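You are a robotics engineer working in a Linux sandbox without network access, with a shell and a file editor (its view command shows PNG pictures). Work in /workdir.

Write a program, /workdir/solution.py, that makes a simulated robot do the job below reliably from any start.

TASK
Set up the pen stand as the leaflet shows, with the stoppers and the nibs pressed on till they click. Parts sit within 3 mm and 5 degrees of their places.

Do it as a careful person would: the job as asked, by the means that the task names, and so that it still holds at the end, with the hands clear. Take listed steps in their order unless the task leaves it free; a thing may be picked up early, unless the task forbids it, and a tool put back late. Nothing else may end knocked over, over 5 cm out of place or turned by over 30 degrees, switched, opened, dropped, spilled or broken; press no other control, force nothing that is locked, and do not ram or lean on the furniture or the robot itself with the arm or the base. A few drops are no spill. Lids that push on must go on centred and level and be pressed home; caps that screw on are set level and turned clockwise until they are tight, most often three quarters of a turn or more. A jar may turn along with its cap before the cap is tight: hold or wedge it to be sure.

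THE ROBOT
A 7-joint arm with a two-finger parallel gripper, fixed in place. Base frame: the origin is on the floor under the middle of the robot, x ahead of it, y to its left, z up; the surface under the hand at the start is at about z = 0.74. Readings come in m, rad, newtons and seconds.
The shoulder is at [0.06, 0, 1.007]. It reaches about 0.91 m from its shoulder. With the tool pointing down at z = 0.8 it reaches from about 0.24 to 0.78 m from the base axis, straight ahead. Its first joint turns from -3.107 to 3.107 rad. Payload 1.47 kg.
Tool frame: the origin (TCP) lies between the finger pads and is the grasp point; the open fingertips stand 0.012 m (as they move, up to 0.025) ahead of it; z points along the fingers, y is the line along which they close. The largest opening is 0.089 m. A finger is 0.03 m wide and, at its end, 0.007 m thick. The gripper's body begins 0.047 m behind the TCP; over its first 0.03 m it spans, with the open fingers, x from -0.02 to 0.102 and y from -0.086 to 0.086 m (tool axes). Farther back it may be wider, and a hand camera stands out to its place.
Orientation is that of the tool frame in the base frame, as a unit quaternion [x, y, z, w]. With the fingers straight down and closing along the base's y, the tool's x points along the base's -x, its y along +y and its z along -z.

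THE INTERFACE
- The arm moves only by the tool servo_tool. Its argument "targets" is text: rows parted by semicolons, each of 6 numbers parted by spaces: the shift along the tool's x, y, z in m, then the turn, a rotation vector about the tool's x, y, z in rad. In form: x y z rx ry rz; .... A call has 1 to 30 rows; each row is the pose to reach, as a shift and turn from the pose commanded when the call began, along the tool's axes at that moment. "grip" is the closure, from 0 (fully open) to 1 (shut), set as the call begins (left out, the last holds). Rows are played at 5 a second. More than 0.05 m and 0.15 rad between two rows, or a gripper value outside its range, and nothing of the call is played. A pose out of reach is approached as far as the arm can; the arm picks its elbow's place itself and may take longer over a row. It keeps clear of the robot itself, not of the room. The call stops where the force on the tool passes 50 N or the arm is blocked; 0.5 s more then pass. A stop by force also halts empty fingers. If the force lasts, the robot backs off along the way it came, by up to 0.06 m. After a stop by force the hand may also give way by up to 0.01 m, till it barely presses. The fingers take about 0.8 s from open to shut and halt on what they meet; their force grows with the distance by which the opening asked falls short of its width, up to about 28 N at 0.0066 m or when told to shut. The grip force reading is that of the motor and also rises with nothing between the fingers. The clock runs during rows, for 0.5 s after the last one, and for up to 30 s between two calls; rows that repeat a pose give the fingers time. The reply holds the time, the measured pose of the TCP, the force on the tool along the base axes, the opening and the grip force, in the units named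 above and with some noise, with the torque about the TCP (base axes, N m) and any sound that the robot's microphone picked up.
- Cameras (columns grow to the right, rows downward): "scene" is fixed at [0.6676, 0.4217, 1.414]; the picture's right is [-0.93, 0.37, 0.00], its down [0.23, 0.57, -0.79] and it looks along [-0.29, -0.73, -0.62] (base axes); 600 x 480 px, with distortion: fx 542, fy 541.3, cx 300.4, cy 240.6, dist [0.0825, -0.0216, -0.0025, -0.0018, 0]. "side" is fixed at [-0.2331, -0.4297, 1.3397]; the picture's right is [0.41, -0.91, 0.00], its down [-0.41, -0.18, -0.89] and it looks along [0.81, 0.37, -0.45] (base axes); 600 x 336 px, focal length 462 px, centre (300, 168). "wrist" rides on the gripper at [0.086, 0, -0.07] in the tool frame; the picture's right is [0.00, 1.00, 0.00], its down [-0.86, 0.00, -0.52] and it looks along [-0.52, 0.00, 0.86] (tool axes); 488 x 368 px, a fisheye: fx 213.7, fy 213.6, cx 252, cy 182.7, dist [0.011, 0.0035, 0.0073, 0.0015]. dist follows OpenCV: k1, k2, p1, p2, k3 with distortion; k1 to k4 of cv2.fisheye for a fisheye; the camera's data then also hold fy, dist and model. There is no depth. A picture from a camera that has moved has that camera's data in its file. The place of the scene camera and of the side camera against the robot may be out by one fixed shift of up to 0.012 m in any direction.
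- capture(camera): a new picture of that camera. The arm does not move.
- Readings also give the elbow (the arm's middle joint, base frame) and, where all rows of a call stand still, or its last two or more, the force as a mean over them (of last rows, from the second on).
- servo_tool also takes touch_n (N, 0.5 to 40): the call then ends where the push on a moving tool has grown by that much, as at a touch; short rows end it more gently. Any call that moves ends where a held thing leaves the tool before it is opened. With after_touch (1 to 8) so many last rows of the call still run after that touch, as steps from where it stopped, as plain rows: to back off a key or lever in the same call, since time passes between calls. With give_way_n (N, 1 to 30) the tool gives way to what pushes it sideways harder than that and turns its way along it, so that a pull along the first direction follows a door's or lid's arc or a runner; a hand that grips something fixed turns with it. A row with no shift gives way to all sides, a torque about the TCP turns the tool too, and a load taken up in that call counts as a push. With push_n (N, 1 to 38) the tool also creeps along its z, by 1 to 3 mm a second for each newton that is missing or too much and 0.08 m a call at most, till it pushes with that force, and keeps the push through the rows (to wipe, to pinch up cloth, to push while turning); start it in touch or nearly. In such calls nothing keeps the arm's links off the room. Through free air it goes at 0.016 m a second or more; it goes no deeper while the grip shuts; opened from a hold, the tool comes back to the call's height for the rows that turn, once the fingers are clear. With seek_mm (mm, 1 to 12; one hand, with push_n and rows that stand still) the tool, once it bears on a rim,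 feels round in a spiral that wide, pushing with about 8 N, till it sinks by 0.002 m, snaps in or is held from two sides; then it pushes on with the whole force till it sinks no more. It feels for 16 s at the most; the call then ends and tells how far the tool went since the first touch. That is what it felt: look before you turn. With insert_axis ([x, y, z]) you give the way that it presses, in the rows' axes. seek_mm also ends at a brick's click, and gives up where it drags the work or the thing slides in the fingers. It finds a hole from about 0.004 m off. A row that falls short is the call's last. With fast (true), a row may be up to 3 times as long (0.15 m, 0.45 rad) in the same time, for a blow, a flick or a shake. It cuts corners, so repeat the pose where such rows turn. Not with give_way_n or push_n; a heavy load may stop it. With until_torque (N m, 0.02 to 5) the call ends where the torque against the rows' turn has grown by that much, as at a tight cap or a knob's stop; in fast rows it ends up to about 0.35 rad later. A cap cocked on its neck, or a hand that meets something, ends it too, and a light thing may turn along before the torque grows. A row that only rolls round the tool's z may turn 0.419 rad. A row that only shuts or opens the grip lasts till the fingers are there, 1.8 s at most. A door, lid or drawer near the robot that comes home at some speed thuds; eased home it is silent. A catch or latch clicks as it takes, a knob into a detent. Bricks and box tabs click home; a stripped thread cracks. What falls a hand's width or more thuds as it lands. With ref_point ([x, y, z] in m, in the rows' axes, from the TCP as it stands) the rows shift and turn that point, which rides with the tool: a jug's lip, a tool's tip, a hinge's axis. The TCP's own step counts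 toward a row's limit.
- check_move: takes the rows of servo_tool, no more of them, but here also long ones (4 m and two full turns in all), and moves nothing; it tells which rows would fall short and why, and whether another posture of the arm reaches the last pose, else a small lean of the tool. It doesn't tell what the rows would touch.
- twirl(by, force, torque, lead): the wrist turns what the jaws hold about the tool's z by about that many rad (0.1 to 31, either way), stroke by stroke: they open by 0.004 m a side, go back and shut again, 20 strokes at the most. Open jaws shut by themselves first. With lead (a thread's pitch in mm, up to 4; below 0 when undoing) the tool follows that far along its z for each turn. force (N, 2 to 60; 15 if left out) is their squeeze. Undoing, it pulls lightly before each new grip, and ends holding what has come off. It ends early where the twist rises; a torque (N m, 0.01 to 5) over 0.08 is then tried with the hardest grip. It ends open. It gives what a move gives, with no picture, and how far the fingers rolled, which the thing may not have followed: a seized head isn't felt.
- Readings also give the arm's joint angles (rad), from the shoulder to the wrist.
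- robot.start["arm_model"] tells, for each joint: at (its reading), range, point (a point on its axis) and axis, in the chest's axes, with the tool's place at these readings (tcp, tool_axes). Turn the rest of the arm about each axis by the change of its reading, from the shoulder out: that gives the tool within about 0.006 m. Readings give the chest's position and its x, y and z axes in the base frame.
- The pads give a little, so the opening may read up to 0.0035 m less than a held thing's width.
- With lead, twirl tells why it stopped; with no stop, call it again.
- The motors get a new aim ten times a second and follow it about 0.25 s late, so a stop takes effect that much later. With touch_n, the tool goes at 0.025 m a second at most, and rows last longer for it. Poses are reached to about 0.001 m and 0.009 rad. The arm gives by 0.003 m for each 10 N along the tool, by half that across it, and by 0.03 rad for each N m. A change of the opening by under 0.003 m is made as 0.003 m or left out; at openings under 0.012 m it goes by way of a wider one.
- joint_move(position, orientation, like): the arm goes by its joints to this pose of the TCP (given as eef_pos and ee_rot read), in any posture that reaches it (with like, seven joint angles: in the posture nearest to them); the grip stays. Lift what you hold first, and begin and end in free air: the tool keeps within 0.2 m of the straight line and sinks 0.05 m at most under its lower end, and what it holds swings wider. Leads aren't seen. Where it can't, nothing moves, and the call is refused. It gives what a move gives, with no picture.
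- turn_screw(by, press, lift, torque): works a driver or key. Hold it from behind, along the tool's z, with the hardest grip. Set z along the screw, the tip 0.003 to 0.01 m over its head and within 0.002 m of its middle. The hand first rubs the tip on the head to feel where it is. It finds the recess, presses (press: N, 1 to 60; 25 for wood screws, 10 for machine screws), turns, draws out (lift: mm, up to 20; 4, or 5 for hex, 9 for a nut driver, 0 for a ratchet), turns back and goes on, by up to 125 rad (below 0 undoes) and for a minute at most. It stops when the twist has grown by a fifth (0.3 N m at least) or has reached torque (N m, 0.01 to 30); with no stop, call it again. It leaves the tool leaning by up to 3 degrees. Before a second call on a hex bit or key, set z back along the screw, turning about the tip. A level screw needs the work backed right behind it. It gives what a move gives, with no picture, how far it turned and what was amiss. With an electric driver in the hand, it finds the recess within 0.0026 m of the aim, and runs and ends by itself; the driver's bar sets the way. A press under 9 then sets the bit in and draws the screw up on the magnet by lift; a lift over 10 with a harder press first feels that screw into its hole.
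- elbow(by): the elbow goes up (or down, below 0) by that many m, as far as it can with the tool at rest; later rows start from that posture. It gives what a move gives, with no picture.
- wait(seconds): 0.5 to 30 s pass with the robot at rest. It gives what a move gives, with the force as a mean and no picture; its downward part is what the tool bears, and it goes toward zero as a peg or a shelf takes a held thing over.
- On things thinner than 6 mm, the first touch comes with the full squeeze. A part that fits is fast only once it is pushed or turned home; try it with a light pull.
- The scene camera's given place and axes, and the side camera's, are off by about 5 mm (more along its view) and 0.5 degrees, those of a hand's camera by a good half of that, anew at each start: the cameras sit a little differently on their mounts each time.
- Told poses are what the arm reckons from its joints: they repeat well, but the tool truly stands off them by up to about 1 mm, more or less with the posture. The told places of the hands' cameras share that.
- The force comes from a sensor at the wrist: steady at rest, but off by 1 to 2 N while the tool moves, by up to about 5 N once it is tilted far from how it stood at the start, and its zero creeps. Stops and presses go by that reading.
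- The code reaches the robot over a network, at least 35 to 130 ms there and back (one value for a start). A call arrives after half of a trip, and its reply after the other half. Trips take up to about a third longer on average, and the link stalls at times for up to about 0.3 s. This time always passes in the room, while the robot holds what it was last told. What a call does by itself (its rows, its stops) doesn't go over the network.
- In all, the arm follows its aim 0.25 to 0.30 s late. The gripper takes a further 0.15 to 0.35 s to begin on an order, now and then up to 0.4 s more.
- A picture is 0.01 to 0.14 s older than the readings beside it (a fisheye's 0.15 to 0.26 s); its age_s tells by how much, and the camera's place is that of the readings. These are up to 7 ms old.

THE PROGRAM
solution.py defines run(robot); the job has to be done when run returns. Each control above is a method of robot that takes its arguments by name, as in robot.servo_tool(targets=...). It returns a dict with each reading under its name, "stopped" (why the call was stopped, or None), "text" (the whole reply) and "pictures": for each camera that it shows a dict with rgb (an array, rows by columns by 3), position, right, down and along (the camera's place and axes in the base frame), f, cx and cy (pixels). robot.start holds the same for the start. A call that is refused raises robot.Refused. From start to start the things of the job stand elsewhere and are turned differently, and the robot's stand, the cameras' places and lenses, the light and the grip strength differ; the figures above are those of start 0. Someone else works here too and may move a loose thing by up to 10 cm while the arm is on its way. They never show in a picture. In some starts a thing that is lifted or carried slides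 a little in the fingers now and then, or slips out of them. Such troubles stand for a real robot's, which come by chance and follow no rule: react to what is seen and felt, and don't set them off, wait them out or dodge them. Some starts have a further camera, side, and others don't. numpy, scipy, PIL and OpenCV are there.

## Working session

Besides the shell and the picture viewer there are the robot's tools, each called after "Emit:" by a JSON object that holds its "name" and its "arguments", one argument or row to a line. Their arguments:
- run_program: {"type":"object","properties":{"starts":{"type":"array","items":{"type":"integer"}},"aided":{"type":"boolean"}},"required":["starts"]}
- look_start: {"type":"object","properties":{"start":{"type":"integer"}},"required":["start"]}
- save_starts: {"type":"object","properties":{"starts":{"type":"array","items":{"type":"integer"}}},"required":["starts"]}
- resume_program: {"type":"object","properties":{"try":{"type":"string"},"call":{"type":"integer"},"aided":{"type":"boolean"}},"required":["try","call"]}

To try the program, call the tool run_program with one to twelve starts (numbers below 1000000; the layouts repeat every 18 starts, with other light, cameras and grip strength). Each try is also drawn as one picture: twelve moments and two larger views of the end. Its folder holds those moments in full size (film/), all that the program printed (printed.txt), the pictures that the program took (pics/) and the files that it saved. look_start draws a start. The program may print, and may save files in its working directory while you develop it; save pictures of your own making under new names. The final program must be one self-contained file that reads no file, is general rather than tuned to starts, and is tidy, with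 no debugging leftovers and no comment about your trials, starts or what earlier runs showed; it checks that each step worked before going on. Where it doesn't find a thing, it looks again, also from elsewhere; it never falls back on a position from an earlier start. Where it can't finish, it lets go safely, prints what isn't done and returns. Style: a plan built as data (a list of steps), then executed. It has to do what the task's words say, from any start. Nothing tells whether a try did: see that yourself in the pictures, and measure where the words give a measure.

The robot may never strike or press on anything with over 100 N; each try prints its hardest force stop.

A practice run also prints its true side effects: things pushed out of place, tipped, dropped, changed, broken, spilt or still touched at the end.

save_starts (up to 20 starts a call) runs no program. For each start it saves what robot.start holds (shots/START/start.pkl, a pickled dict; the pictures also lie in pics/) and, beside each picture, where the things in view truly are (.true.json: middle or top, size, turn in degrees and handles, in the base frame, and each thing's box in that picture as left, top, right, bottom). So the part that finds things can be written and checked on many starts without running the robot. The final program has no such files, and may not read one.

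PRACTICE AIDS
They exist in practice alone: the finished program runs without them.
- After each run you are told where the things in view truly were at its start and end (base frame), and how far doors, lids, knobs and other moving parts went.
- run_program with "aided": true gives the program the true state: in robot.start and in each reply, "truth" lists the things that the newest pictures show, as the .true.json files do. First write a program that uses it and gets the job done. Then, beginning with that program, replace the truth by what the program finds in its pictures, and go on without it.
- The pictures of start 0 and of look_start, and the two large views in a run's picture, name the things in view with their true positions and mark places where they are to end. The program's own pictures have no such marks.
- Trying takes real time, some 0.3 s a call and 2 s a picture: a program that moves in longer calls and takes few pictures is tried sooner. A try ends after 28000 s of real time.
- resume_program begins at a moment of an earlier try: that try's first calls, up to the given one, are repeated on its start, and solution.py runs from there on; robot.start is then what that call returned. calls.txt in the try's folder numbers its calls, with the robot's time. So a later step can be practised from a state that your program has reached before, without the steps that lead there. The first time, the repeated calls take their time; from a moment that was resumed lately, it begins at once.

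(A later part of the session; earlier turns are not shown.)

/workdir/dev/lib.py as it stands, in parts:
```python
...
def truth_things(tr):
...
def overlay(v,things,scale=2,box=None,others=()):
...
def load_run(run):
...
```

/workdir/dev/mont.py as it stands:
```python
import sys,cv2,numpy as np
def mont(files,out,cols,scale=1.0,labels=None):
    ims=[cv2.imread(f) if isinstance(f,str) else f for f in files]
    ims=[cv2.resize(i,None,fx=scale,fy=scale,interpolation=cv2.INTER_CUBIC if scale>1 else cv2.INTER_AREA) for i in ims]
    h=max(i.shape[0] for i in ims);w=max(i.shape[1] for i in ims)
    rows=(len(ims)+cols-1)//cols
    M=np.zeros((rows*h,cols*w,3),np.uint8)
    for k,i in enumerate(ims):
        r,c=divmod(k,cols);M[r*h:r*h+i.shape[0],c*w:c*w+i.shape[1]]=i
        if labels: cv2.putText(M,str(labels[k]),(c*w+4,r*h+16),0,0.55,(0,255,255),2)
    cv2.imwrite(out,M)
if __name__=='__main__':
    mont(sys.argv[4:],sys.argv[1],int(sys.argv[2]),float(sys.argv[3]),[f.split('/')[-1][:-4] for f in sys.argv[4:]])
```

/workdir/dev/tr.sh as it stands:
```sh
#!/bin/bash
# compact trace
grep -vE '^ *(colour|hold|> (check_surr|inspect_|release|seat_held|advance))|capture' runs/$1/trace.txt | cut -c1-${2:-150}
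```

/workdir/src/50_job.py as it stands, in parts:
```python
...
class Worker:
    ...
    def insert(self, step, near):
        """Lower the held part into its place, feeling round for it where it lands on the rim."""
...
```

Emit:
{"name": "run_program", "arguments": {
  "starts": [23,26,45,47,49,51],
  "aided": true
}}

```text
start 23: the program ran to its end; ended at 586 s after 363 calls; force stops 0; side effects: none; picture: runs/018_start23/film.png
truly, at the start (base frame, m): slate stand base middle [0.633, 0.28, 0.779], turned -62.0 degrees; china inkwell middle [0.491, 0.19, 0.766], turned 170.0 degrees; black pen holder middle [0.658, 0.051, 0.82], turned 97.0 degrees; china inkwell middle [0.497, 0.315, 0.766], turned 55.0 degrees; red pen holder middle [0.707, 0.057, 0.82], turned 97.0 degrees; brass stopper middle [0.506, 0.039, 0.764], turned 5.0 degrees; gilt nib middle [0.558, 0.04, 0.799], turned -83.0 degrees; brass stopper middle [0.557, 0.139, 0.764], turned -101.0 degrees; gilt nib middle [0.608, 0.046, 0.799], turned -83.0 degrees; nib block middle [0.633, 0.048, 0.768], turned -83.0 degrees; brown desk board middle [0.611, 0.192, 0.745], turned -83.0 degrees
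truly, at the end (base frame, m): slate stand base middle [0.633, 0.28, 0.779], turned -62.0 degrees; china inkwell middle [0.633, 0.246, 0.776], turned -159.0 degrees; black pen holder middle [0.63, 0.351, 0.838], turned 123.0 degrees; china inkwell middle [0.605, 0.299, 0.776], turned 48.0 degrees; red pen holder middle [0.689, 0.237, 0.838], turned 113.0 degrees; brass stopper middle [0.633, 0.246, 0.8], turned 22.0 degrees; gilt nib middle [0.689, 0.237, 0.913], turned -62.0 degrees; brass stopper middle [0.605, 0.299, 0.8], turned -85.0 degrees; gilt nib middle [0.63, 0.351, 0.913], turned -62.0 degrees; nib block middle [0.633, 0.048, 0.768], turned -83.0 degrees; brown desk board middle [0.611, 0.192, 0.745], turned -83.0 degrees
Looking again: the inkwell does not go into its place
Looking again: the red holder is not where it was
The pen stand is set up.

start 26: the program ran to its end; ended at 474 s after 287 calls; force stops 0; side effects: none; picture: runs/018_start26/film.png
truly, at the start (base frame, m): slate stand base middle [0.611, 0.213, 0.779], turned -91.0 degrees; china inkwell middle [0.59, 0.338, 0.766], turned 166.0 degrees; black pen holder middle [0.604, 0.068, 0.82], turned 89.0 degrees; china inkwell middle [0.687, 0.346, 0.766], turned -174.0 degrees; red pen holder middle [0.654, 0.067, 0.82], turned 89.0 degrees; brass stopper middle [0.416, 0.359, 0.751], turned 24.0 degrees; gilt nib middle [0.504, 0.07, 0.799], turned -91.0 degrees; brass stopper middle [0.475, 0.155, 0.764], turned -19.0 degrees; gilt nib middle [0.554, 0.069, 0.799], turned -91.0 degrees; nib block middle [0.579, 0.069, 0.768], turned -91.0 degrees; brown desk board middle [0.576, 0.214, 0.745], turned -91.0 degrees
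truly, at the end (base frame, m): slate stand base middle [0.61, 0.213, 0.779], turned -91.0 degrees; china inkwell middle [0.594, 0.243, 0.776], turned 156.0 degrees; black pen holder middle [0.641, 0.276, 0.838], turned 104.0 degrees; china inkwell middle [0.594, 0.183, 0.776], turned -161.0 degrees; red pen holder middle [0.639, 0.148, 0.838], turned 99.0 degrees; brass stopper middle [0.594, 0.183, 0.8], turned -173.0 degrees; gilt nib middle [0.639, 0.148, 0.913], turned -91.0 degrees; brass stopper middle [0.594, 0.243, 0.8], turned -52.0 degrees; gilt nib middle [0.641, 0.276, 0.913], turned -91.0 degrees; nib block middle [0.578, 0.068, 0.768], turned -91.0 degrees; brown desk board middle [0.575, 0.214, 0.745], turned -91.0 degrees
Looking again: the stopper is not where it was
The pen stand is set up.

start 45: the program ran to its end; ended at 860 s after 455 calls; force stops 0; side effects: none; picture: runs/018_start45/film.png
truly, at the start (base frame, m): slate stand base middle [0.652, 0.112, 0.779], turned -179.0 degrees; china inkwell middle [0.446, 0.227, 0.76], turned 105.0 degrees; black pen holder middle [0.653, 0.002, 0.82], turned 92.0 degrees; china inkwell middle [0.598, 0.316, 0.766], turned 18.0 degrees; red pen holder middle [0.703, 0.004, 0.82], turned 92.0 degrees; brass stopper middle [0.502, 0.142, 0.764], turned -51.0 degrees; gilt nib middle [0.553, 0.0, 0.799], turned -88.0 degrees; brass stopper middle [0.621, 0.235, 0.764], turned 27.0 degrees; gilt nib middle [0.603, 0.001, 0.799], turned -88.0 degrees; nib block middle [0.628, 0.002, 0.768], turned -88.0 degrees; brown desk board middle [0.618, 0.147, 0.745], turned -88.0 degrees
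truly, at the end (base frame, m): slate stand base middle [0.652, 0.111, 0.779], turned -179.0 degrees; china inkwell middle [0.622, 0.127, 0.776], turned 90.0 degrees; black pen holder middle [0.717, 0.082, 0.838], turned 96.0 degrees; china inkwell middle [0.682, 0.128, 0.776], turned -1.0 degrees; red pen holder middle [0.588, 0.081, 0.838], turned 101.0 degrees; brass stopper middle [0.622, 0.127, 0.8], turned -63.0 degrees; gilt nib middle [0.717, 0.082, 0.913], turned 180.0 degrees; brass stopper middle [0.682, 0.128, 0.8], turned 14.0 degrees; gilt nib middle [0.77, 0.102, 0.744], turned 157.0 degrees; nib block middle [0.628, 0.002, 0.768], turned -88.0 degrees; brown desk board middle [0.618, 0.146, 0.745], turned -88.0 degrees
Looking again: the left nib is not seen in its place
Looking again: no nib can be reached
Looking again: no nib can be reached
Looking again: no nib can be reached
Looking again: no nib can be reached
Looking again: no nib can be reached
Looking again: no nib can be reached
Looking again: no nib can be reached
Looking again: no nib can be reached
Looking again: no nib can be reached
Looking again: no nib can be reached
Not done: right nib

start 47: the program ran to its end; ended at 1528 s after 544 calls; force stops 0; side effects: none; picture: runs/018_start47/film.png
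truly, at the start (base frame, m): slate stand base middle [0.577, 0.197, 0.779], turned 6.0 degrees; china inkwell middle [0.583, 0.379, 0.766], turned -68.0 degrees; black pen holder middle [0.548, 0.078, 0.82], turned 91.0 degrees; china inkwell middle [0.351, 0.21, 0.76], turned 102.0 degrees; red pen holder middle [0.598, 0.079, 0.82], turned 91.0 degrees; brass stopper middle [0.346, 0.373, 0.752], turned -73.0 degrees; gilt nib middle [0.448, 0.077, 0.799], turned -89.0 degrees; brass stopper middle [0.457, 0.318, 0.764], turned -115.0 degrees; gilt nib middle [0.498, 0.078, 0.799], turned -89.0 degrees; clear pane middle [0.505, -0.395, 0.777], turned -90.0 degrees; nib block middle [0.523, 0.078, 0.768], turned -89.0 degrees; clear pane middle [0.547, -0.395, 0.777], turned -90.0 degrees; clear pane middle [0.589, -0.395, 0.777], turned -90.0 degrees; backing board middle [0.63, -0.395, 0.777], turned -90.0 degrees; slotted pane stand middle [0.608, -0.395, 0.748], turned -90.0 degrees; backing board middle [0.672, -0.395, 0.777], turned -90.0 degrees
truly, at the end (base frame, m): slate stand base middle [0.577, 0.197, 0.779], turned 6.0 degrees; china inkwell middle [0.548, 0.177, 0.776], turned -83.0 degrees; black pen holder middle [0.346, 0.285, 0.751], turned 125.0 degrees; china inkwell middle [0.608, 0.184, 0.776], turned 141.0 degrees; red pen holder middle [0.637, 0.234, 0.838], turned 101.0 degrees; brass stopper middle [0.608, 0.184, 0.8], turned -106.0 degrees; gilt nib middle [0.637, 0.234, 0.913], turned 8.0 degrees; brass stopper middle [0.548, 0.177, 0.8], turned -137.0 degrees; gilt nib middle [0.284, 0.244, 0.744], turned -69.0 degrees; nib block middle [0.523, 0.078, 0.768], turned -89.0 degrees; brown desk board middle [0.517, 0.223, 0.745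], turned -89.0 degrees
Looking again: the nib is not where it was
Looking again: the nib met something over its place
Looking again: there is no place to put the nib down
Looking again: there is no place to put the nib down
Looking again: there is no place to put the nib down
Looking again: there is no place to put the nib down
Looking again: there is no place to put the nib down
Looking again: there is no place to put the nib down
Looking again: there is no place to put the nib down
Looking again: there is no place to put the nib down
Not done: black holder, left nib

start 49: the program ran to its end; ended at 187 s after 121 calls; force stops 0; side effects: none; picture: runs/018_start49/film.png
truly, at the start (base frame, m): slate stand base middle [0.494, 0.218, 0.779], turned -83.0 degrees; china inkwell middle [0.348, 0.354, 0.766], turned 104.0 degrees; black pen holder middle [0.508, 0.074, 0.82], turned 97.0 degrees; china inkwell middle [0.441, 0.372, 0.766], turned 10.0 degrees; red pen holder middle [0.557, 0.08, 0.82], turned 97.0 degrees; brass stopper middle [0.291, 0.192, 0.752], turned 103.0 degrees; gilt nib middle [0.408, 0.061, 0.799], turned -83.0 degrees; brass stopper middle [0.398, 0.267, 0.764], turned -142.0 degrees; gilt nib middle [0.458, 0.067, 0.799], turned -83.0 degrees; brown desk board middle [0.459, 0.214, 0.745], turned -83.0 degrees
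truly, at the end (base frame, m): slate stand base middle [0.494, 0.218, 0.779], turned -83.0 degrees; china inkwell middle [0.482, 0.186, 0.776], turned 96.0 degrees; black pen holder middle [0.508, 0.074, 0.82], turned 97.0 degrees; china inkwell middle [0.474, 0.245, 0.776], turned -3.0 degrees; red pen holder middle [0.557, 0.08, 0.82], turned 97.0 degrees; brass stopper middle [0.361, 0.35, 0.765], turned 107.0 degrees; gilt nib middle [0.408, 0.061, 0.799], turned -83.0 degrees; brass stopper middle [0.474, 0.245, 0.8], turned -150.0 degrees; gilt nib middle [0.458, 0.067, 0.799], turned -83.0 degrees; nib block middle [0.483, 0.07, 0.768], turned -83.0 degrees; brown desk board middle [0.459, 0.214, 0.745], turned -83.0 degrees; leaflet middle [0.774, 0.279, 0.873], turned -88.0 degrees
Looking again: there is no clear way for the hand
Looking again: there is no clear way for the hand
Looking again: there is no clear way for the hand
Looking again: there is no clear way for the hand
Looking again: there is no clear way for the hand
Looking again: there is no clear way for the hand
Looking again: there is no clear way for the hand
Looking again: there is no clear way for the hand
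Looking again: there is no clear way for the hand
Looking again: there is no clear way for the hand
Looking again: there is no clear way for the hand
Looking again: there is no clear way for the hand
Looking again: there is no clear way for the hand
Looking again: there is no clear way for the hand
Not done: right stopper, black holder, red holder, left nib, right nib

start 51: the program ran to its end; ended at 427 s after 262 calls; force stops 0; side effects: none; picture: runs/018_start51/film.png
truly, at the start (base frame, m): slate stand base middle [0.595, 0.221, 0.779], turned -93.0 degrees; china inkwell middle [0.386, 0.202, 0.761], turned -93.0 degrees; black pen holder middle [0.582, 0.077, 0.82], turned 87.0 degrees; china inkwell middle [0.689, 0.345, 0.766], turned 121.0 degrees; red pen holder middle [0.632, 0.074, 0.82], turned 87.0 degrees; brass stopper middle [0.457, 0.34, 0.764], turned -177.0 degrees; gilt nib middle [0.482, 0.082, 0.799], turned -93.0 degrees; brass stopper middle [0.495, 0.244, 0.764], turned -29.0 degrees; gilt nib middle [0.532, 0.079, 0.799], turned -93.0 degrees; nib block middle [0.557, 0.078, 0.768], turned -93.0 degrees
truly, at the end (base frame, m): slate stand base middle [0.595, 0.221, 0.779], turned -93.0 degrees; china inkwell middle [0.577, 0.192, 0.776], turned -45.0 degrees; black pen holder middle [0.628, 0.283, 0.838], turned 108.0 degrees; china inkwell middle [0.581, 0.251, 0.776], turned 123.0 degrees; red pen holder middle [0.621, 0.156, 0.838], turned 97.0 degrees; brass stopper middle [0.577, 0.192, 0.8], turned 160.0 degrees; gilt nib middle [0.621, 0.156, 0.913], turned -93.0 degrees; brass stopper middle [0.581, 0.251, 0.8], turned -31.0 degrees; gilt nib middle [0.628, 0.283, 0.913], turned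 -91.0 degrees; nib block middle [0.557, 0.078, 0.768], turned -93.0 degrees; brown desk board middle [0.56, 0.223, 0.745], turned -93.0 degrees
The pen stand is set up.
```

```bash
cd /workdir; tail -qn1 runs/018*/trace.txt; cat > dev/around.sh <<'E'
#!/bin/bash
# lines before the k-th trouble
dev/tr.sh $1 ${4:-150} > /tmp/tr.txt; n=$(grep -n '^> recover' /tmp/tr.txt | sed -n "${2}p" | cut -d: -f1); sed -n "$((n>$3?n-$3:1)),${n}p" /tmp/tr.txt | grep -vE '^  +! '
E
chmod +x dev/around.sh; dev/tr.sh 018_start23 | sed -n '/choose left inkwell/,/recover/p' | awk 'NR<32 || (NR>32 && /touch_n/)' | head -52 | cut -c1-135;  dev/around.sh 018_start23 2 12
```

```text
end cpu527 calls 363
end cpu398 calls 287
end cpu691 calls 455
end cpu1585 calls 544
end cpu160 calls 121
end cpu392 calls 262
 > choose left inkwell cpu41
  = inkwell@(496.7 314.8 766.4) t0.0 h-0 [err(-0.3 -0.2 0.4) t0 y55] T(cost 1.0 pick (496.7 314.8 790.8)t180 place (604.6 299.1 800.8)t
 > take inkwell@(496.7 314.8 766.4) t0.0 h-0 [err(-0.3 -0.2 0.4) t0 y55] T(cost 1.0 pick (496.7 314.8 790.8)t180 place (604.6 299.1 800
  #17 t39 r1 grip=0.397 (607.7 252.0 964.7) lean0 j(-0.3 0.1 1.3 2.3) F(0.1 0.1 -0.3) gap54.0 gf0  
  #18 t46 r29  (496.5 315.3 835.8) lean0 j(0.1 -0.1 0.8 0.1) F(0.2 0.1 -0.2) gap54.0 gf0  
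  refit 0.87 moved(0.2 0.2 0.0) inkwell@(496.9 315.0 766.4) t0.0 h-0 [err(-0.1 0.0 0.4) t0 y55]
  confirm 0.81 
  #20 t48 r3  (496.5 315.5 816.0) lean0 j(0.1 -0.1 0.8 0.1) F(-0.1 0.1 -0.1) gap54.0 gf0  
  #21 t48 r2  (497.0 315.1 816.0) lean1 j(0.1 -0.1 0.8 0.0) F(-0.1 0.1 -0.2) gap54.0 gf0  
  #22 t51 r7 touch_n=4 (496.8 314.3 790.8) lean0 j(0.1 -0.1 0.7 0.1) F(-0.2 -0.4 -0.4) gap54.0 gf0  
  #23 t53 r1 grip=1 (496.9 314.1 790.4) lean0 j(0.1 -0.1 0.7 0.1) F(0.2 -0.4 -0.2) gap41.3 gf28  
  #24 t54 r6  (497.0 314.8 835.8) lean0 j(0.1 -0.1 0.8 0.1) F(-0.2 0.2 -0.8) gap41.3 gf28  
   refit 0.81 moved(-0.1 0.2 0.6) inkwell@(497.4 315.3 812.4) t0.2 h-0 [err(-0.6 0.3 0.4) t0 y55]
  > insert left inkwell (604.1 298.6 799.8)t180 cpu62
   #26 t57 r8  (604.2 298.6 844.5) lean0 j(0.1 -0.0 1.0 0.0) F(-0.3 0.2 -0.7) gap41.3 gf27  
    refit 0.85 moved(0.6 0.2 0.0) inkwell@(605.2 299.3 821.2) t0.5 h-7 [err(0.2 0.3 0.2) t0 y48]
    refit 0.76 moved(0.4 0.2 0.0) base@(633.1 280.1 752.9) t0.0 h-62
   #28 t59 r6 touch_n=5 (604.2 298.6 820.7) lean0 j(0.1 -0.1 0.9 0.1) F(0.4 -0.1 -0.4) gap41.3 gf28  
    refit 0.84 moved(-0.1 -0.0 0.1) inkwell@(604.9 299.1 797.4) t0.1 h-8 [err(-0.1 0.1 0.4) t0 y47]
    refit 0.64 moved(-0.2 0.1 0.0) base@(632.8 280.2 752.9) t0.0 h-62
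   #30 t61 r2  (604.0 299.0 817.8) lean0 j(0.1 -0.1 0.9 0.1) F(0.1 -0.2 -0.6) gap41.3 gf27  
   #31 t63 r10 touch_n=5 (604.8 299.3 800.5) lean0 j(0.1 -0.1 0.9 0.1) F(-0.2 0.0 0.8) gap41.3 gf28 stopped in row 9: the force on the 
   #32 t64 r1 grip=0.397 (604.3 298.9 800.2) lean0 j(0.1 -0.1 0.9 0.1) F(0.0 0.0 -0.2) gap53.2 gf0  
   #33 t66 r6  (604.5 298.8 845.0) lean0 j(0.1 -0.1 1.0 0.1) F(0.1 0.0 -0.5) gap53.2 gf0  
   = inkwell@(605.4 299.8 777.2) t0.2 h-7 [err(0.4 0.8 -19.8) t0 y47]
  > check_seated left inkwell inkwell@(605.4 299.8 777.2) t0.2 h-7 [err(0.4 0.8 -19.8) t0 y47] cpu73
   refit 0.88 moved(0.4 -0.1 0.0) inkwell@(605.1 299.3 776.5) t0.0 h-7 [err(0.1 0.3 0.5) t0 y48]
   confirm 0.81 
 > choose right inkwell cpu74
  = inkwell@(490.2 190.1 766.7) t0.0 h-0 [err(-0.8 0.1 0.7) t0 y170] T(cost 1.0 pick (490.2 190.1 791.1)t180 place (632.6 246.2 800.8)t
 > take inkwell@(490.2 190.1 766.7) t0.0 h-0 [err(-0.8 0.1 0.7) t0 y170] T(cost 1.0 pick (490.2 190.1 791.1)t180 place (632.6 246.2 800
  #39 t75 r6 touch_n=4 (490.4 190.4 791.0) lean0 j(0.1 -0.0 0.6 0.0) F(-0.2 -0.1 0.0) gap53.2 gf0  
   #45 t84 r6 touch_n=5 (632.1 246.0 821.5) lean1 j(-0.0 0.0 1.0 0.6) F(-0.3 -0.1 -0.7) gap41.5 gf28  
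   #50 t89 r10 touch_n=5 (632.3 245.8 809.3) lean0 j(-0.0 0.0 0.9 0.6) F(0.3 0.0 -0.7) gap41.5 gf28 stopped in row 5: the force on the 
   #55 t94 r9 touch_n=5 (635.0 246.1 815.5) lean1 j(-0.0 0.0 0.9 0.6) F(0.2 -0.1 0.2) gap41.5 gf28 stopped in row 3: the force on the t
   #59 t99 r10 touch_n=5 (630.3 247.3 815.0) lean1 j(-0.0 0.0 0.9 0.6) F(-0.3 0.0 -0.2) gap41.5 gf28 stopped in row 4: the force on the
   #62 t102 r9 touch_n=5 (634.2 248.1 815.2) lean1 j(-0.0 0.0 1.0 0.6) F(-0.5 0.2 0.3) gap41.5 gf28 stopped in row 3: the force on the 
   #65 t106 r9 touch_n=5 (633.1 244.3 815.2) lean0 j(-0.0 0.0 0.9 0.6) F(0.1 0.9 -0.4) gap41.5 gf27 stopped in row 3: the force on the 
   #70 t111 r9 touch_n=5 (631.9 249.2 815.3) lean0 j(-0.0 0.0 0.9 0.6) F(-0.1 0.2 -0.1) gap41.5 gf27 stopped in row 3: the force on the
   #73 t114 r10 touch_n=5 (631.1 245.0 815.2) lean0 j(-0.0 0.0 0.9 0.6) F(0.2 0.5 0.0) gap41.5 gf28 stopped in row 4: the force on the 
   #76 t118 r10 touch_n=5 (636.2 247.8 815.7) lean0 j(-0.0 0.0 1.0 0.6) F(-0.3 0.4 -0.1) gap41.5 gf28 stopped in row 4: the force on th
   #80 t122 r10 touch_n=5 (635.3 243.9 816.0) lean0 j(-0.0 0.0 0.9 0.6) F(0.2 0.3 0.5) gap41.5 gf27 stopped in row 3: the force on the 
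   #85 t128 r9 touch_n=5 (629.8 248.9 815.2) lean1 j(-0.0 0.0 1.0 0.6) F(-0.5 -0.3 0.0) gap41.5 gf28 stopped in row 3: the force on the
   #90 t133 r9 touch_n=5 (628.9 245.4 815.1) lean0 j(-0.0 0.0 0.9 0.6) F(-0.6 0.0 0.3) gap41.5 gf28 stopped in row 3: the force on the 
   #95 t139 r10 touch_n=5 (636.9 245.9 815.8) lean0 j(-0.0 0.0 1.0 0.6) F(0.2 0.3 -0.3) gap41.5 gf28 stopped in row 3: the force on the
   #100 t144 r9 touch_n=5 (627.6 247.7 815.3) lean0 j(-0.0 0.0 0.9 0.6) F(0.1 0.2 0.2) gap41.5 gf28 stopped in row 3: the force on the 
   #105 t150 r10 touch_n=5 (632.6 250.6 815.5) lean0 j(-0.0 0.0 0.9 0.6) F(0.1 0.4 0.0) gap41.5 gf28 stopped in row 3: the force on the
   #110 t155 r10 touch_n=5 (631.6 242.8 815.9) lean1 j(-0.0 0.0 0.9 0.6) F(-0.6 0.5 -0.3) gap41.3 gf26 stopped in row 3: the force on t
   #115 t160 r10 touch_n=5 (635.3 249.5 815.6) lean0 j(-0.0 0.0 1.0 0.6) F(0.0 0.3 -0.3) gap41.3 gf26 stopped in row 3: the force on th
   #118 t164 r10 touch_n=5 (634.1 242.4 815.9) lean1 j(-0.0 0.0 0.9 0.6) F(0.5 0.7 0.4) gap41.3 gf26 stopped in row 4: the force on the
   #121 t168 r10 touch_n=5 (631.4 250.5 815.5) lean1 j(-0.0 0.0 0.9 0.6) F(-0.3 0.4 0.4) gap41.3 gf26 stopped in row 5: the force on th
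   #124 t171 r9 touch_n=5 (629.2 243.5 815.6) lean0 j(-0.0 0.0 0.9 0.6) F(-0.1 0.7 -0.3) gap41.3 gf26 stopped in row 4: the force on th
   refit 0.83 moved(-0.2 -0.7 0.0) stopper@(632.1 245.5 799.9) t0.0 h18 [err(-0.9 -0.5 -0.1) t0 y22]
   confirm 0.82 
 > choose black holder cpu318
  = black holder@(657.6 51.4 820.5) t0.0 h-83 [err(-0.4 0.4 0.5) t0 y97] T(cost 0.1 pick (657.6 51.4 883.4)t180 place (629.3 350.7 901.2)t180 goal (62
 > take black holder@(657.6 51.4 820.5) t0.0 h-83 [err(-0.4 0.4 0.5) t0 y97] T(cost 0.1 pick (657.6 51.4 883.4)t180 place (629.3 350.7 901.2)t180 goal
  #236 t339 r1 grip=0.728 (628.9 244.4 864.7) lean1 j(0.1 -0.1 1.0 0.1) F(0.1 0.2 -0.6) gap23.2 gf0  
  #237 t341 r11  (658.1 51.1 928.9) lean0 j(0.0 -0.0 1.1 -0.0) F(0.2 0.3 -0.3) gap23.2 gf0  
  refit 0.91 moved(-0.5 0.1 0.0) black holder@(657.0 51.5 820.5) t0.0 h-83 [err(-1.0 0.5 0.5) t0 y97]
  confirm 0.87 
 !  the red holder is not where it was
> recover  cpu321
```

```bash
cd /workdir; f=runs/018_start23/trace.txt; sed -n '/#43 /,/#51 /p' $f | cut -c1-150; grep -A8 '#238 cap' $f | cut -c1-120; grep -B6 -A3 '#1[56][0-9] .*touch_n=5' $f | head -30 | cut -c1-150; python3 - <<'E'
import sys; sys.path.insert(0,'dev')
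from lib import *
V=load_run('018_start23'); ns=[c['n'] for c in V.log]; 
out=[]
for n in (44,46,238):
    if n in ns: v=V[n]; out.append(overlay(v,[t for t in truth_things(v.truth) if t.kind in('inkwell','red holder')],2))
mont(out,'/tmp/m.png',3,0.65)
E
```

```text
   #43 t82 r10  (632.5 246.6 846.6) lean0 j(-0.0 0.0 1.0 0.6) F(0.0 -0.2 -0.6) gap41.5 gf28  
   > inspect_hold  cpu87
    #44 capture
    refit 0.79 moved(-0.2 0.4 -0.2) inkwell@(632.6 247.0 822.1) t0.5 h-37 [err(-0.4 -0.0 0.1) t0 y133]
    hold (0.1 -0.3 41.0) (-0.006 -0.002 -1.000) inkwell@(632.6 247.0 822.1) t0.5 h-37 [err(-0.4 -0.0 0.1) t0 y133]
   > inspect_carrier right inkwell  cpu88
    refit 0.79 moved(-0.4 0.8 0.0) base@(632.5 281.0 752.9) t0.0 h-62
   > check_surroundings  cpu88
   #45 t84 r6 touch_n=5 (632.1 246.0 821.5) lean1 j(-0.0 0.0 1.0 0.6) F(-0.3 -0.1 -0.7) gap41.5 gf28  
   > inspect_hold  cpu90
    #46 capture
    refit 0.80 moved(-0.1 -0.0 0.0) inkwell@(631.8 246.4 797.0) t0.4 h-38 [err(-0.2 0.4 0.0) t0 y132]
    hold (-0.0 -0.2 41.0) (-0.006 -0.002 -1.000) inkwell@(631.8 246.4 797.0) t0.4 h-38 [err(-0.2 0.4 0.0) t0 y132]
   > inspect_carrier right inkwell  cpu91
    refit 0.69 moved(0.0 -0.1 0.0) base@(632.5 281.0 752.9) t0.0 h-62
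   #47 t85 r2  (632.0 247.3 818.3) lean0 j(-0.0 0.0 0.9 0.6) F(0.0 -0.2 -0.8) gap41.5 gf28  
   #48 t86 r2  (632.9 246.3 819.4) lean0 j(-0.0 0.0 1.0 0.6) F(-0.4 -0.1 -0.5) gap41.5 gf27  
   #49 t87 r2  (632.1 246.9 819.2) lean1 j(-0.0 0.0 1.0 0.6) F(0.1 0.2 -0.4) gap41.5 gf27  
   #50 t89 r10 touch_n=5 (632.3 245.8 809.3) lean0 j(-0.0 0.0 0.9 0.6) F(0.3 0.0 -0.7) gap41.5 gf28 stopped in row 5: the force on the tool changed by
   #51 t90 r2  (632.3 245.9 819.9) lean0 j(-0.0 0.0 1.0 0.6) F(0.0 -0.1 -0.6) gap41.5 gf28  
  #238 capture
  refit 0.91 moved(-0.5 0.1 0.0) black holder@(657.0 51.5 820.5) t0.0 h-83 [err(-1.0 0.5 0.5) t0 y97]
  colour black holder 0.92 0.41 816
  confirm 0.87 
  > check_surroundings  cpu321
   colour red holder 0.00 -1.00 727
   !  the red holder is not where it was
  !  the red holder is not where it was
 !  the red holder is not where it was
    refit 0.84 moved(0.0 -0.0 -0.1) inkwell@(632.3 246.6 821.8) t1.3 h42 [err(-0.7 0.6 0.8) t2 y-157]
    hold (-0.0 -0.2 41.0) (0.016 -0.002 -1.000) inkwell@(632.3 246.6 821.8) t1.3 h42 [err(-0.7 0.6 0.8) t2 y-157]
   > inspect_carrier right inkwell  cpu237
    refit 0.70 moved(0.2 -0.1 0.0) base@(632.8 280.1 752.8) t0.0 h-62
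   > check_surroundings  cpu237
    colour red holder 0.00 -0.77 22
   #153 t239 r6 touch_n=5 (632.4 245.6 821.2) lean1 j(0.2 -0.2 0.9 -0.7) F(0.4 0.2 -1.2) gap40.5 gf25  
   > inspect_hold  cpu239
    #154 capture
    refit 0.88 moved(0.0 -0.3 -5.9) inkwell@(632.5 246.1 790.8) t0.6 h43 [err(-0.5 0.1 0.8) t1 y-157]
    hold (-0.4 -0.1 46.9) (0.027 -0.001 -1.000) inkwell@(632.5 246.1 790.8) t0.6 h43 [err(-0.5 0.1 0.8) t1 y-157]
   > inspect_carrier right inkwell  cpu239
    refit 0.65 moved(-0.1 0.1 0.0) base@(632.6 280.2 752.8) t0.0 h-62
   #155 t240 r2  (632.4 245.7 825.2) lean2 j(0.2 -0.1 0.9 -0.7) F(0.3 0.4 -1.0) gap40.5 gf25  
   #156 t242 r10 touch_n=5 (632.3 245.4 807.2) lean2 j(0.2 -0.2 0.9 -0.7) F(0.8 0.5 0.0) gap40.5 gf26 stopped in row 9: the force on the tool changed 
  > release  cpu243
   #157 t244 r1 grip=0.397 (632.2 245.4 807.1) lean2 j(0.2 -0.2 0.9 -0.7) F(0.2 0.4 -0.5) gap54.0 gf0  
   #158 t245 r6  (631.9 245.4 852.1) lean2 j(0.2 -0.1 1.0 -0.7) F(0.4 0.4 -0.8) gap54.0 gf0  
```

View /tmp/m.png

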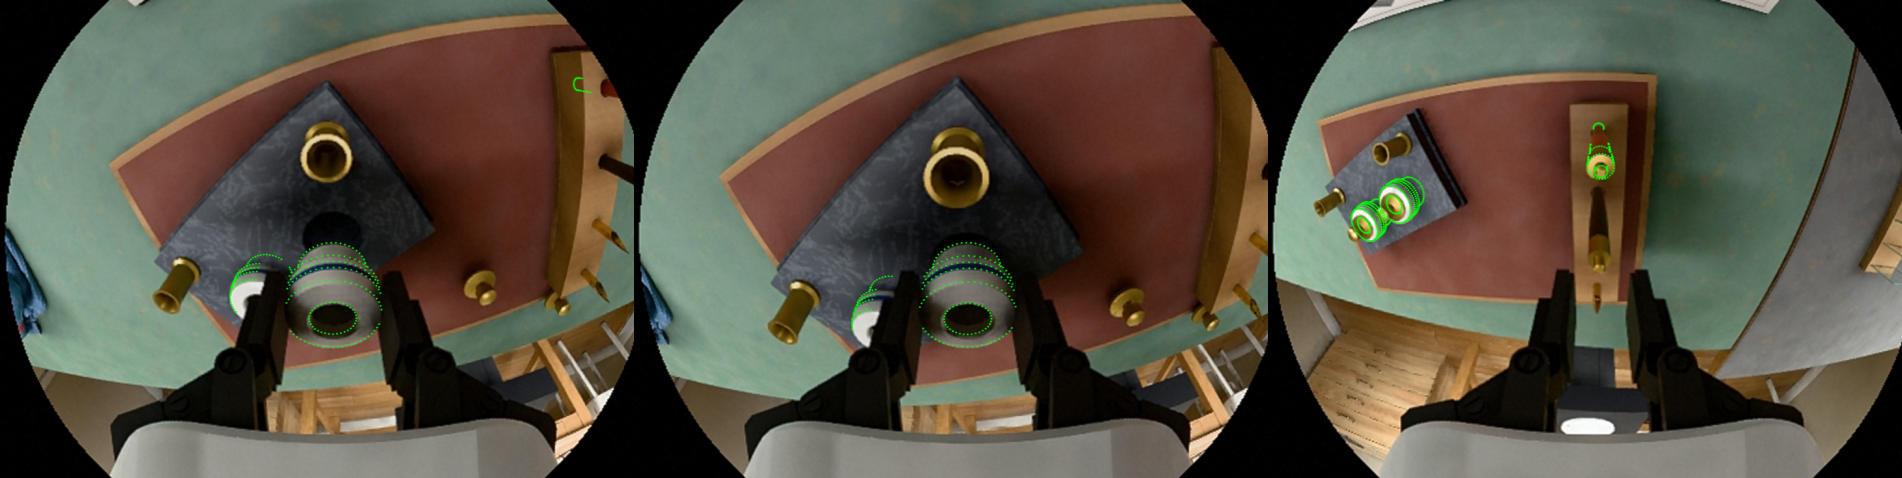

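```bash
cd /workdir; f=runs/018_start23/trace.txt; sed -n '/#137 /,/#150 /p' $f | grep -E 'confirm|@' | cut -c1-120 | sed -n '1,24p'; echo; dev/around.sh 018_start26 1 22 170
```

```text
 confirm 0.71 e0.75 inkwell@(604.7 299.3 776.3) t0.0 h-62 [err(-0.3 0.3 0.3) t0 y48]
 confirm 0.25 e0.41 inkwell@(635.2 245.3 776.3) t0.0 h-62 [err(30.2 -53.7 0.3) t0 y48]
 confirm 0.08 e0.40 stopper@(610.3 298.1 799.7) t0.0 h-62 [err(53.3 159.1 35.7) t0 y-101]
 confirm 0.07 e0.19 black holder@(628.9 347.6 838.3) t0.7 h-62 [err(-29.1 296.6 18.3) t0 y97]
 confirm 0.06 e0.30 red holder@(688.5 234.2 838.3) t0.9 h-62 [err(-18.5 177.2 18.3) t0 y97]
 confirm 0.16 e0.37 nib@(707.2 59.4 799.0) t0.0 h97 [err(99.2 13.4 -0.0) t0 y-83]
 confirm 0.21 e0.33 nib@(655.8 51.9 799.0) t0.0 h97 [err(47.8 5.9 0.0) t0 y-83]
 confirm 0.06 e0.23 black holder@(609.1 44.0 820.5) t0.0 h97 [err(-48.9 -7.0 0.5) t0 y97]
 confirm 0.05 e0.22 red holder@(558.2 39.9 820.5) t0.0 h97 [err(-148.8 -17.1 0.5) t0 y97]
 confirm 0.52 e0.68 nib@(558.1 39.5 799.0) t0.0 h-83 [err(0.1 -0.5 0.0) t0 y-83]
 confirm 0.60 e0.71 nib@(607.5 45.3 799.0) t0.0 h-83 [err(-0.5 -0.7 -0.0) t0 y-83]
 confirm 0.52 e0.61 black holder@(657.6 51.4 820.5) t0.0 h-83 [err(-0.4 0.4 0.5) t0 y97]
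 confirm 0.47 e0.59 red holder@(707.0 57.4 820.6) t0.0 h-83 [err(0.0 0.4 0.6) t0 y97]
 confirm 0.68 e0.75 stopper@(556.3 139.3 764.0) t0.0 h0 [err(-0.7 0.3 -0.0) t0 y-101]
 confirm 0.69 e0.74 stopper@(505.8 38.4 764.0) t0.0 h0 [err(-0.2 -0.6 -0.0) t0 y5]
 refit 0.59 moved(-1.1 3.8 0.0) red holder@(744.3 -70.7 745.8) t88.8 h-74 [err(37.3 -127.7 -74.2) t0 y97]
 confirm 0.54 
 confirm 0.37 e0.47 red holder@(750.8 16.4 744.7) t75.7 h132 [err(43.8 -40.6 -75.3) t0 y97]
 board@(610.6 191.9 745.0) t0.0 h97
 base@(632.6 280.2 752.8) t0.0 h-62
 block@(632.3 48.5 765.0) t0.0 h97 [err(-0.7 0.5 -3.0) t0 y-83]
 leaflet@(907.8 133.9 871.8) t0.0 h-85
 inkwell@(604.7 299.3 776.3) t0.0 h-62 [err(-0.3 0.3 0.3) t0 y48]
 nib@(558.1 39.5 799.0) t0.0 h-83 [err(0.1 -0.5 0.0) t0 y-83]

    refit 0.81 moved(0.1 0.3 0.3) inkwell@(594.0 183.3 821.2) t0.4 h15 [err(-0.0 0.3 0.2) t1 y-159]
    refit 0.78 moved(-0.1 0.1 0.0) base@(610.4 213.1 753.0) t0.1 h-91
   #43 t81 r6 touch_n=5 (592.9 182.0 824.4) lean6 j(-0.0 0.1 0.7 -0.5) F(-0.3 0.2 -0.6) gap41.6 gf28  
    refit 0.80 moved(0.1 -0.1 0.7) inkwell@(594.4 183.8 797.7) t0.5 h14 [err(0.4 -0.2 0.7) t0 y-159]
    refit 0.68 moved(-0.2 0.1 0.0) base@(610.2 213.2 753.0) t0.1 h-91
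   #45 t83 r2  (592.3 181.5 821.7) lean6 j(-0.0 0.1 0.7 -0.5) F(-0.5 0.2 -0.5) gap41.6 gf27  
   #46 t85 r10 touch_n=5 (593.0 181.5 804.3) lean6 j(-0.0 0.1 0.6 -0.5) F(-0.7 0.2 0.6) gap41.6 gf28 stopped in row 9: the force on the tool changed by as much as was ask
   #47 t86 r1 grip=0.397 (592.9 181.5 804.2) lean6 j(-0.0 0.1 0.6 -0.5) F(-0.3 0.3 -0.1) gap53.6 gf0  
   #48 t88 r6  (592.8 182.0 849.2) lean6 j(-0.0 0.1 0.8 -0.5) F(-0.4 0.3 -0.3) gap53.6 gf0  
   = inkwell@(594.3 183.2 777.6) t0.1 h14 [err(0.3 -0.8 -19.4) t0 y-159]
  > check_seated right inkwell inkwell@(594.3 183.2 777.6) t0.1 h14 [err(0.3 -0.8 -19.4) t0 y-159] cpu80
   refit 0.86 moved(0.2 0.1 0.0) inkwell@(594.0 183.5 776.4) t0.1 h14 [err(0.0 0.5 0.4) t0 y-160]
   confirm 0.80 
 > choose left stopper cpu81
  = stopper@(475.0 154.8 764.1) t0.0 h-0 [err(-0.0 -0.2 0.1) t0 y-19] T(cost 0.0 pick (475.0 154.8 788.3)t180 place (595.0 243.2 824.3)t180 goal (595.0 243.2 786.0)t0 w14
 > take stopper@(475.0 154.8 764.1) t0.0 h-0 [err(-0.0 -0.2 0.1) t0 y-19] T(cost 0.0 pick (475.0 154.8 788.3)t180 place (595.0 243.2 824.3)t180 goal (595.0 243.2 786.0)t0
  #50 t90 r1 grip=0.699 (592.8 182.0 849.2) lean6 j(-0.0 0.1 0.8 -0.5) F(-0.4 0.4 -0.2) gap26.7 gf0  
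  #51 t92 r10  (474.8 154.6 832.6) lean0 j(-0.1 0.0 0.7 -0.0) F(-0.3 0.4 0.2) gap26.7 gf0  
  refit 0.26 moved(-2.6 1.7 0.0) stopper@(472.4 156.6 764.1) t0.0 h0 [err(-11.6 -71.4 0.1) t0 y-48]
  confirm 0.05 
 !  the stopper is not where it was
> recover  cpu85
```

```bash
cd /workdir; dev/around.sh 018_start45 1 42 150; dev/around.sh 018_start49 1 16 150
```

```text
   #219 t318 r2  (718.3 74.2 937.4) lean24 j(-0.2 0.5 1.3 1.4) F(0.5 0.1 0.5) gap8.1 gf27  
   #220 t319 r2  (717.4 73.6 937.3) lean24 j(-0.2 0.5 1.3 1.4) F(0.6 0.2 0.7) gap8.1 gf26  
   #221 t321 r8 touch_n=2 (718.1 74.2 930.8) lean24 j(-0.2 0.5 1.3 1.4) F(-0.1 0.1 1.2) gap8.1 gf27 stopped in row 5: the force on the tool changed by
   #222 t322 r2  (717.7 73.9 937.6) lean24 j(-0.2 0.5 1.3 1.4) F(0.3 0.3 0.7) gap8.1 gf26  
   #223 t323 r2  (714.1 74.6 937.6) lean24 j(-0.2 0.5 1.3 1.4) F(0.7 -0.2 0.5) gap8.1 gf26  
   #224 t324 r2  (715.2 73.7 937.4) lean24 j(-0.2 0.5 1.3 1.4) F(0.3 -0.2 1.0) gap8.1 gf27  
   #225 t325 r2  (714.7 74.5 937.6) lean24 j(-0.2 0.5 1.3 1.4) F(0.3 0.0 0.7) gap8.1 gf27  
   #226 t326 r8 touch_n=2 (714.9 74.7 930.8) lean24 j(-0.2 0.5 1.3 1.4) F(0.5 -0.1 1.4) gap8.1 gf27 stopped in row 5: the force on the tool changed by
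   #227 t328 r2  (714.9 74.6 937.4) lean24 j(-0.2 0.5 1.3 1.4) F(0.0 0.2 0.7) gap8.1 gf27  
   #228 t328 r2  (717.2 70.4 937.2) lean24 j(-0.2 0.5 1.3 1.4) F(0.1 0.3 0.8) gap8.1 gf27  
   #229 t330 r7 touch_n=2 (717.7 70.9 930.3) lean24 j(-0.2 0.5 1.3 1.4) F(0.5 0.1 1.2) gap8.1 gf27 stopped in row 4: the force on the tool changed by 
   #230 t331 r2  (717.9 70.0 937.2) lean24 j(-0.2 0.5 1.3 1.4) F(0.4 -0.1 0.9) gap8.1 gf27  
   #231 t332 r2  (714.2 70.9 938.2) lean24 j(-0.2 0.5 1.3 1.4) F(0.2 0.2 1.1) gap8.1 gf27  
   #232 t333 r8 touch_n=2 (714.1 71.0 930.2) lean24 j(-0.2 0.5 1.3 1.4) F(0.1 0.4 1.2) gap8.1 gf27 stopped in row 5: the force on the tool changed by 
   #233 t334 r2  (713.9 70.9 937.8) lean24 j(-0.2 0.5 1.3 1.4) F(0.5 -0.5 1.0) gap8.1 gf27  
   #234 t336 r2  (718.2 75.7 937.2) lean24 j(-0.1 0.5 1.3 1.4) F(0.4 0.1 0.6) gap8.1 gf27  
   #235 t338 r7 touch_n=2 (718.3 75.9 921.9) lean24 j(-0.1 0.5 1.2 1.4) F(0.4 0.3 1.2) gap8.1 gf27 stopped in row 7: the force on the tool changed by 
  > press left nib cpu309
   #236 t339 r2  (718.8 76.2 921.5) lean24 j(-0.1 0.6 1.2 1.4) F(0.5 0.6 4.0) gap8.1 gf27  
   #237 t340 r2  (718.3 76.5 921.2) lean24 j(-0.1 0.6 1.2 1.4) F(0.3 0.8 5.8) gap8.1 gf27  
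   #238 t341 r2  (718.6 76.3 921.1) lean24 j(-0.1 0.6 1.2 1.4) F(-0.3 1.1 8.3) gap8.1 gf27  
   #239 t342 r2  (718.6 76.1 921.0) lean24 j(-0.1 0.6 1.2 1.4) F(-0.6 1.4 10.3) gap8.1 gf27  
   #240 t343 r2  (719.0 76.2 921.1) lean24 j(-0.1 0.5 1.2 1.4) F(-0.5 1.4 12.4) gap8.1 gf27  
   #241 t344 r2  (718.6 76.2 921.0) lean24 j(-0.1 0.5 1.2 1.4) F(-0.3 1.4 14.9) gap8.1 gf27  
   #242 t345 r2  (718.8 75.9 920.9) lean24 j(-0.1 0.6 1.2 1.4) F(-0.7 1.8 17.1) gap8.1 gf27  
   #243 t346 r2  (718.1 75.6 920.8) lean24 j(-0.1 0.6 1.2 1.4) F(-0.4 1.7 19.7) gap8.1 gf27  
   #244 t347 r2  (718.6 75.7 920.7) lean24 j(-0.1 0.6 1.2 1.4) F(-0.9 1.6 21.9) gap8.1 gf27  
   #245 t348 r2  (718.8 75.8 920.6) lean24 j(-0.1 0.6 1.2 1.4) F(-0.7 1.2 23.7) gap8.1 gf28  
   #246 t349 r2  (717.9 75.7 920.7) lean24 j(-0.1 0.5 1.2 1.4) F(-0.1 1.2 18.2) gap8.1 gf27  
   #247 t350 r2  (717.4 75.6 920.8) lean24 j(-0.1 0.5 1.3 1.4) F(0.9 1.3 12.8) gap8.1 gf28  
   #248 t351 r2  (717.2 75.9 921.0) lean24 j(-0.1 0.5 1.3 1.4) F(0.1 1.0 7.1) gap8.1 gf27  
   #249 t352 r2  (718.1 75.7 921.3) lean24 j(-0.1 0.6 1.2 1.4) F(-0.2 0.8 5.0) gap8.1 gf27  
   #250 t353 r2  (717.3 75.9 921.4) lean24 j(-0.1 0.6 1.2 1.4) F(0.2 0.2 3.8) gap8.1 gf26  
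   #251 t354 r1 grip=0.775 (717.3 75.1 919.5) lean24 j(-0.1 0.6 1.2 1.4) F(0.8 -0.2 0.6) gap20.5 gf0  ['heard: thud']
   #252 t356 r6  (717.4 75.2 964.6) lean24 j(-0.1 0.5 1.3 1.5) F(0.4 0.0 0.7) gap20.5 gf0  
   = nib@(717.9 84.6 909.7) t0.3 h100 [err(1.9 7.6 -22.3) t16 y101]
  > check_seated left nib nib@(717.9 84.6 909.7) t0.3 h100 [err(1.9 7.6 -22.3) t16 y101] cpu326
   refit 0.29 moved(2.4 -1.3 0.0) nib@(719.1 80.5 913.5) t0.1 h100 [err(-50.9 -21.5 169.5) t90 y157]
   confirm 0.20 
 !  the left nib is not seen in its place
> recover  cpu327
 > choose right stopper cpu121
  = stopper@(291.3 192.0 751.1) t116.3 h180 [err(0.3 0.0 -0.9) t113 y103] T(cost 11.0 pick (284.0 194.0 772.6)t147 place (371.9 360.8 781.4)t147 goal 
 > take stopper@(291.3 192.0 751.1) t116.3 h180 [err(0.3 0.0 -0.9) t113 y103] T(cost 11.0 pick (284.0 194.0 772.6)t147 place (371.9 360.8 781.4)t147 g
  #89 t134 r1 grip=0.537 (471.5 243.0 863.8) lean1 j(0.1 -0.0 0.9 -0.0) F(-0.3 -0.1 -0.6) gap41.2 gf0  
  #90 t141 r30  (283.7 193.6 818.0) lean32 j(0.3 -1.0 0.5 1.8) F(-0.5 0.1 -0.2) gap41.2 gf0  
  #91 t142 r2  (283.7 193.4 817.9) lean32 j(0.3 -1.0 0.5 1.8) F(-0.2 0.0 -0.3) gap41.2 gf0  
  refit 0.74 moved(-1.3 -0.2 -1.1) stopper@(290.1 192.0 749.8) t117.3 h179 [err(-0.9 -0.0 -2.2) t113 y103]
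  confirm 0.72 
  #93 t144 r3  (282.4 194.1 796.6) lean34 j(0.4 -1.2 0.4 2.1) F(-0.2 -0.1 -0.4) gap41.2 gf0  
  #94 t146 r7 touch_n=4 (282.8 194.1 770.8) lean34 j(0.4 -1.5 0.4 2.3) F(0.0 -0.1 -0.3) gap41.2 gf0  
  #95 t147 r1 grip=1 (282.8 194.1 770.8) lean34 j(0.4 -1.5 0.4 2.3) F(0.0 0.0 -0.3) gap28.8 gf28  
  #96 t148 r2  (282.9 193.8 779.3) lean34 j(0.4 -1.4 0.4 2.3) F(-0.1 0.2 -0.9) gap28.8 gf27  
   refit 0.81 moved(0.2 0.0 -0.8) stopper@(289.9 192.1 758.8) t111.3 h179 [err(-1.1 0.1 -1.2) t113 y103]
 > set_down (367.8 356.9 756.9)t51 (371.9 360.8 781.4)t147 cpu133
 !  there is no clear way for the hand
> recover  cpu133
```

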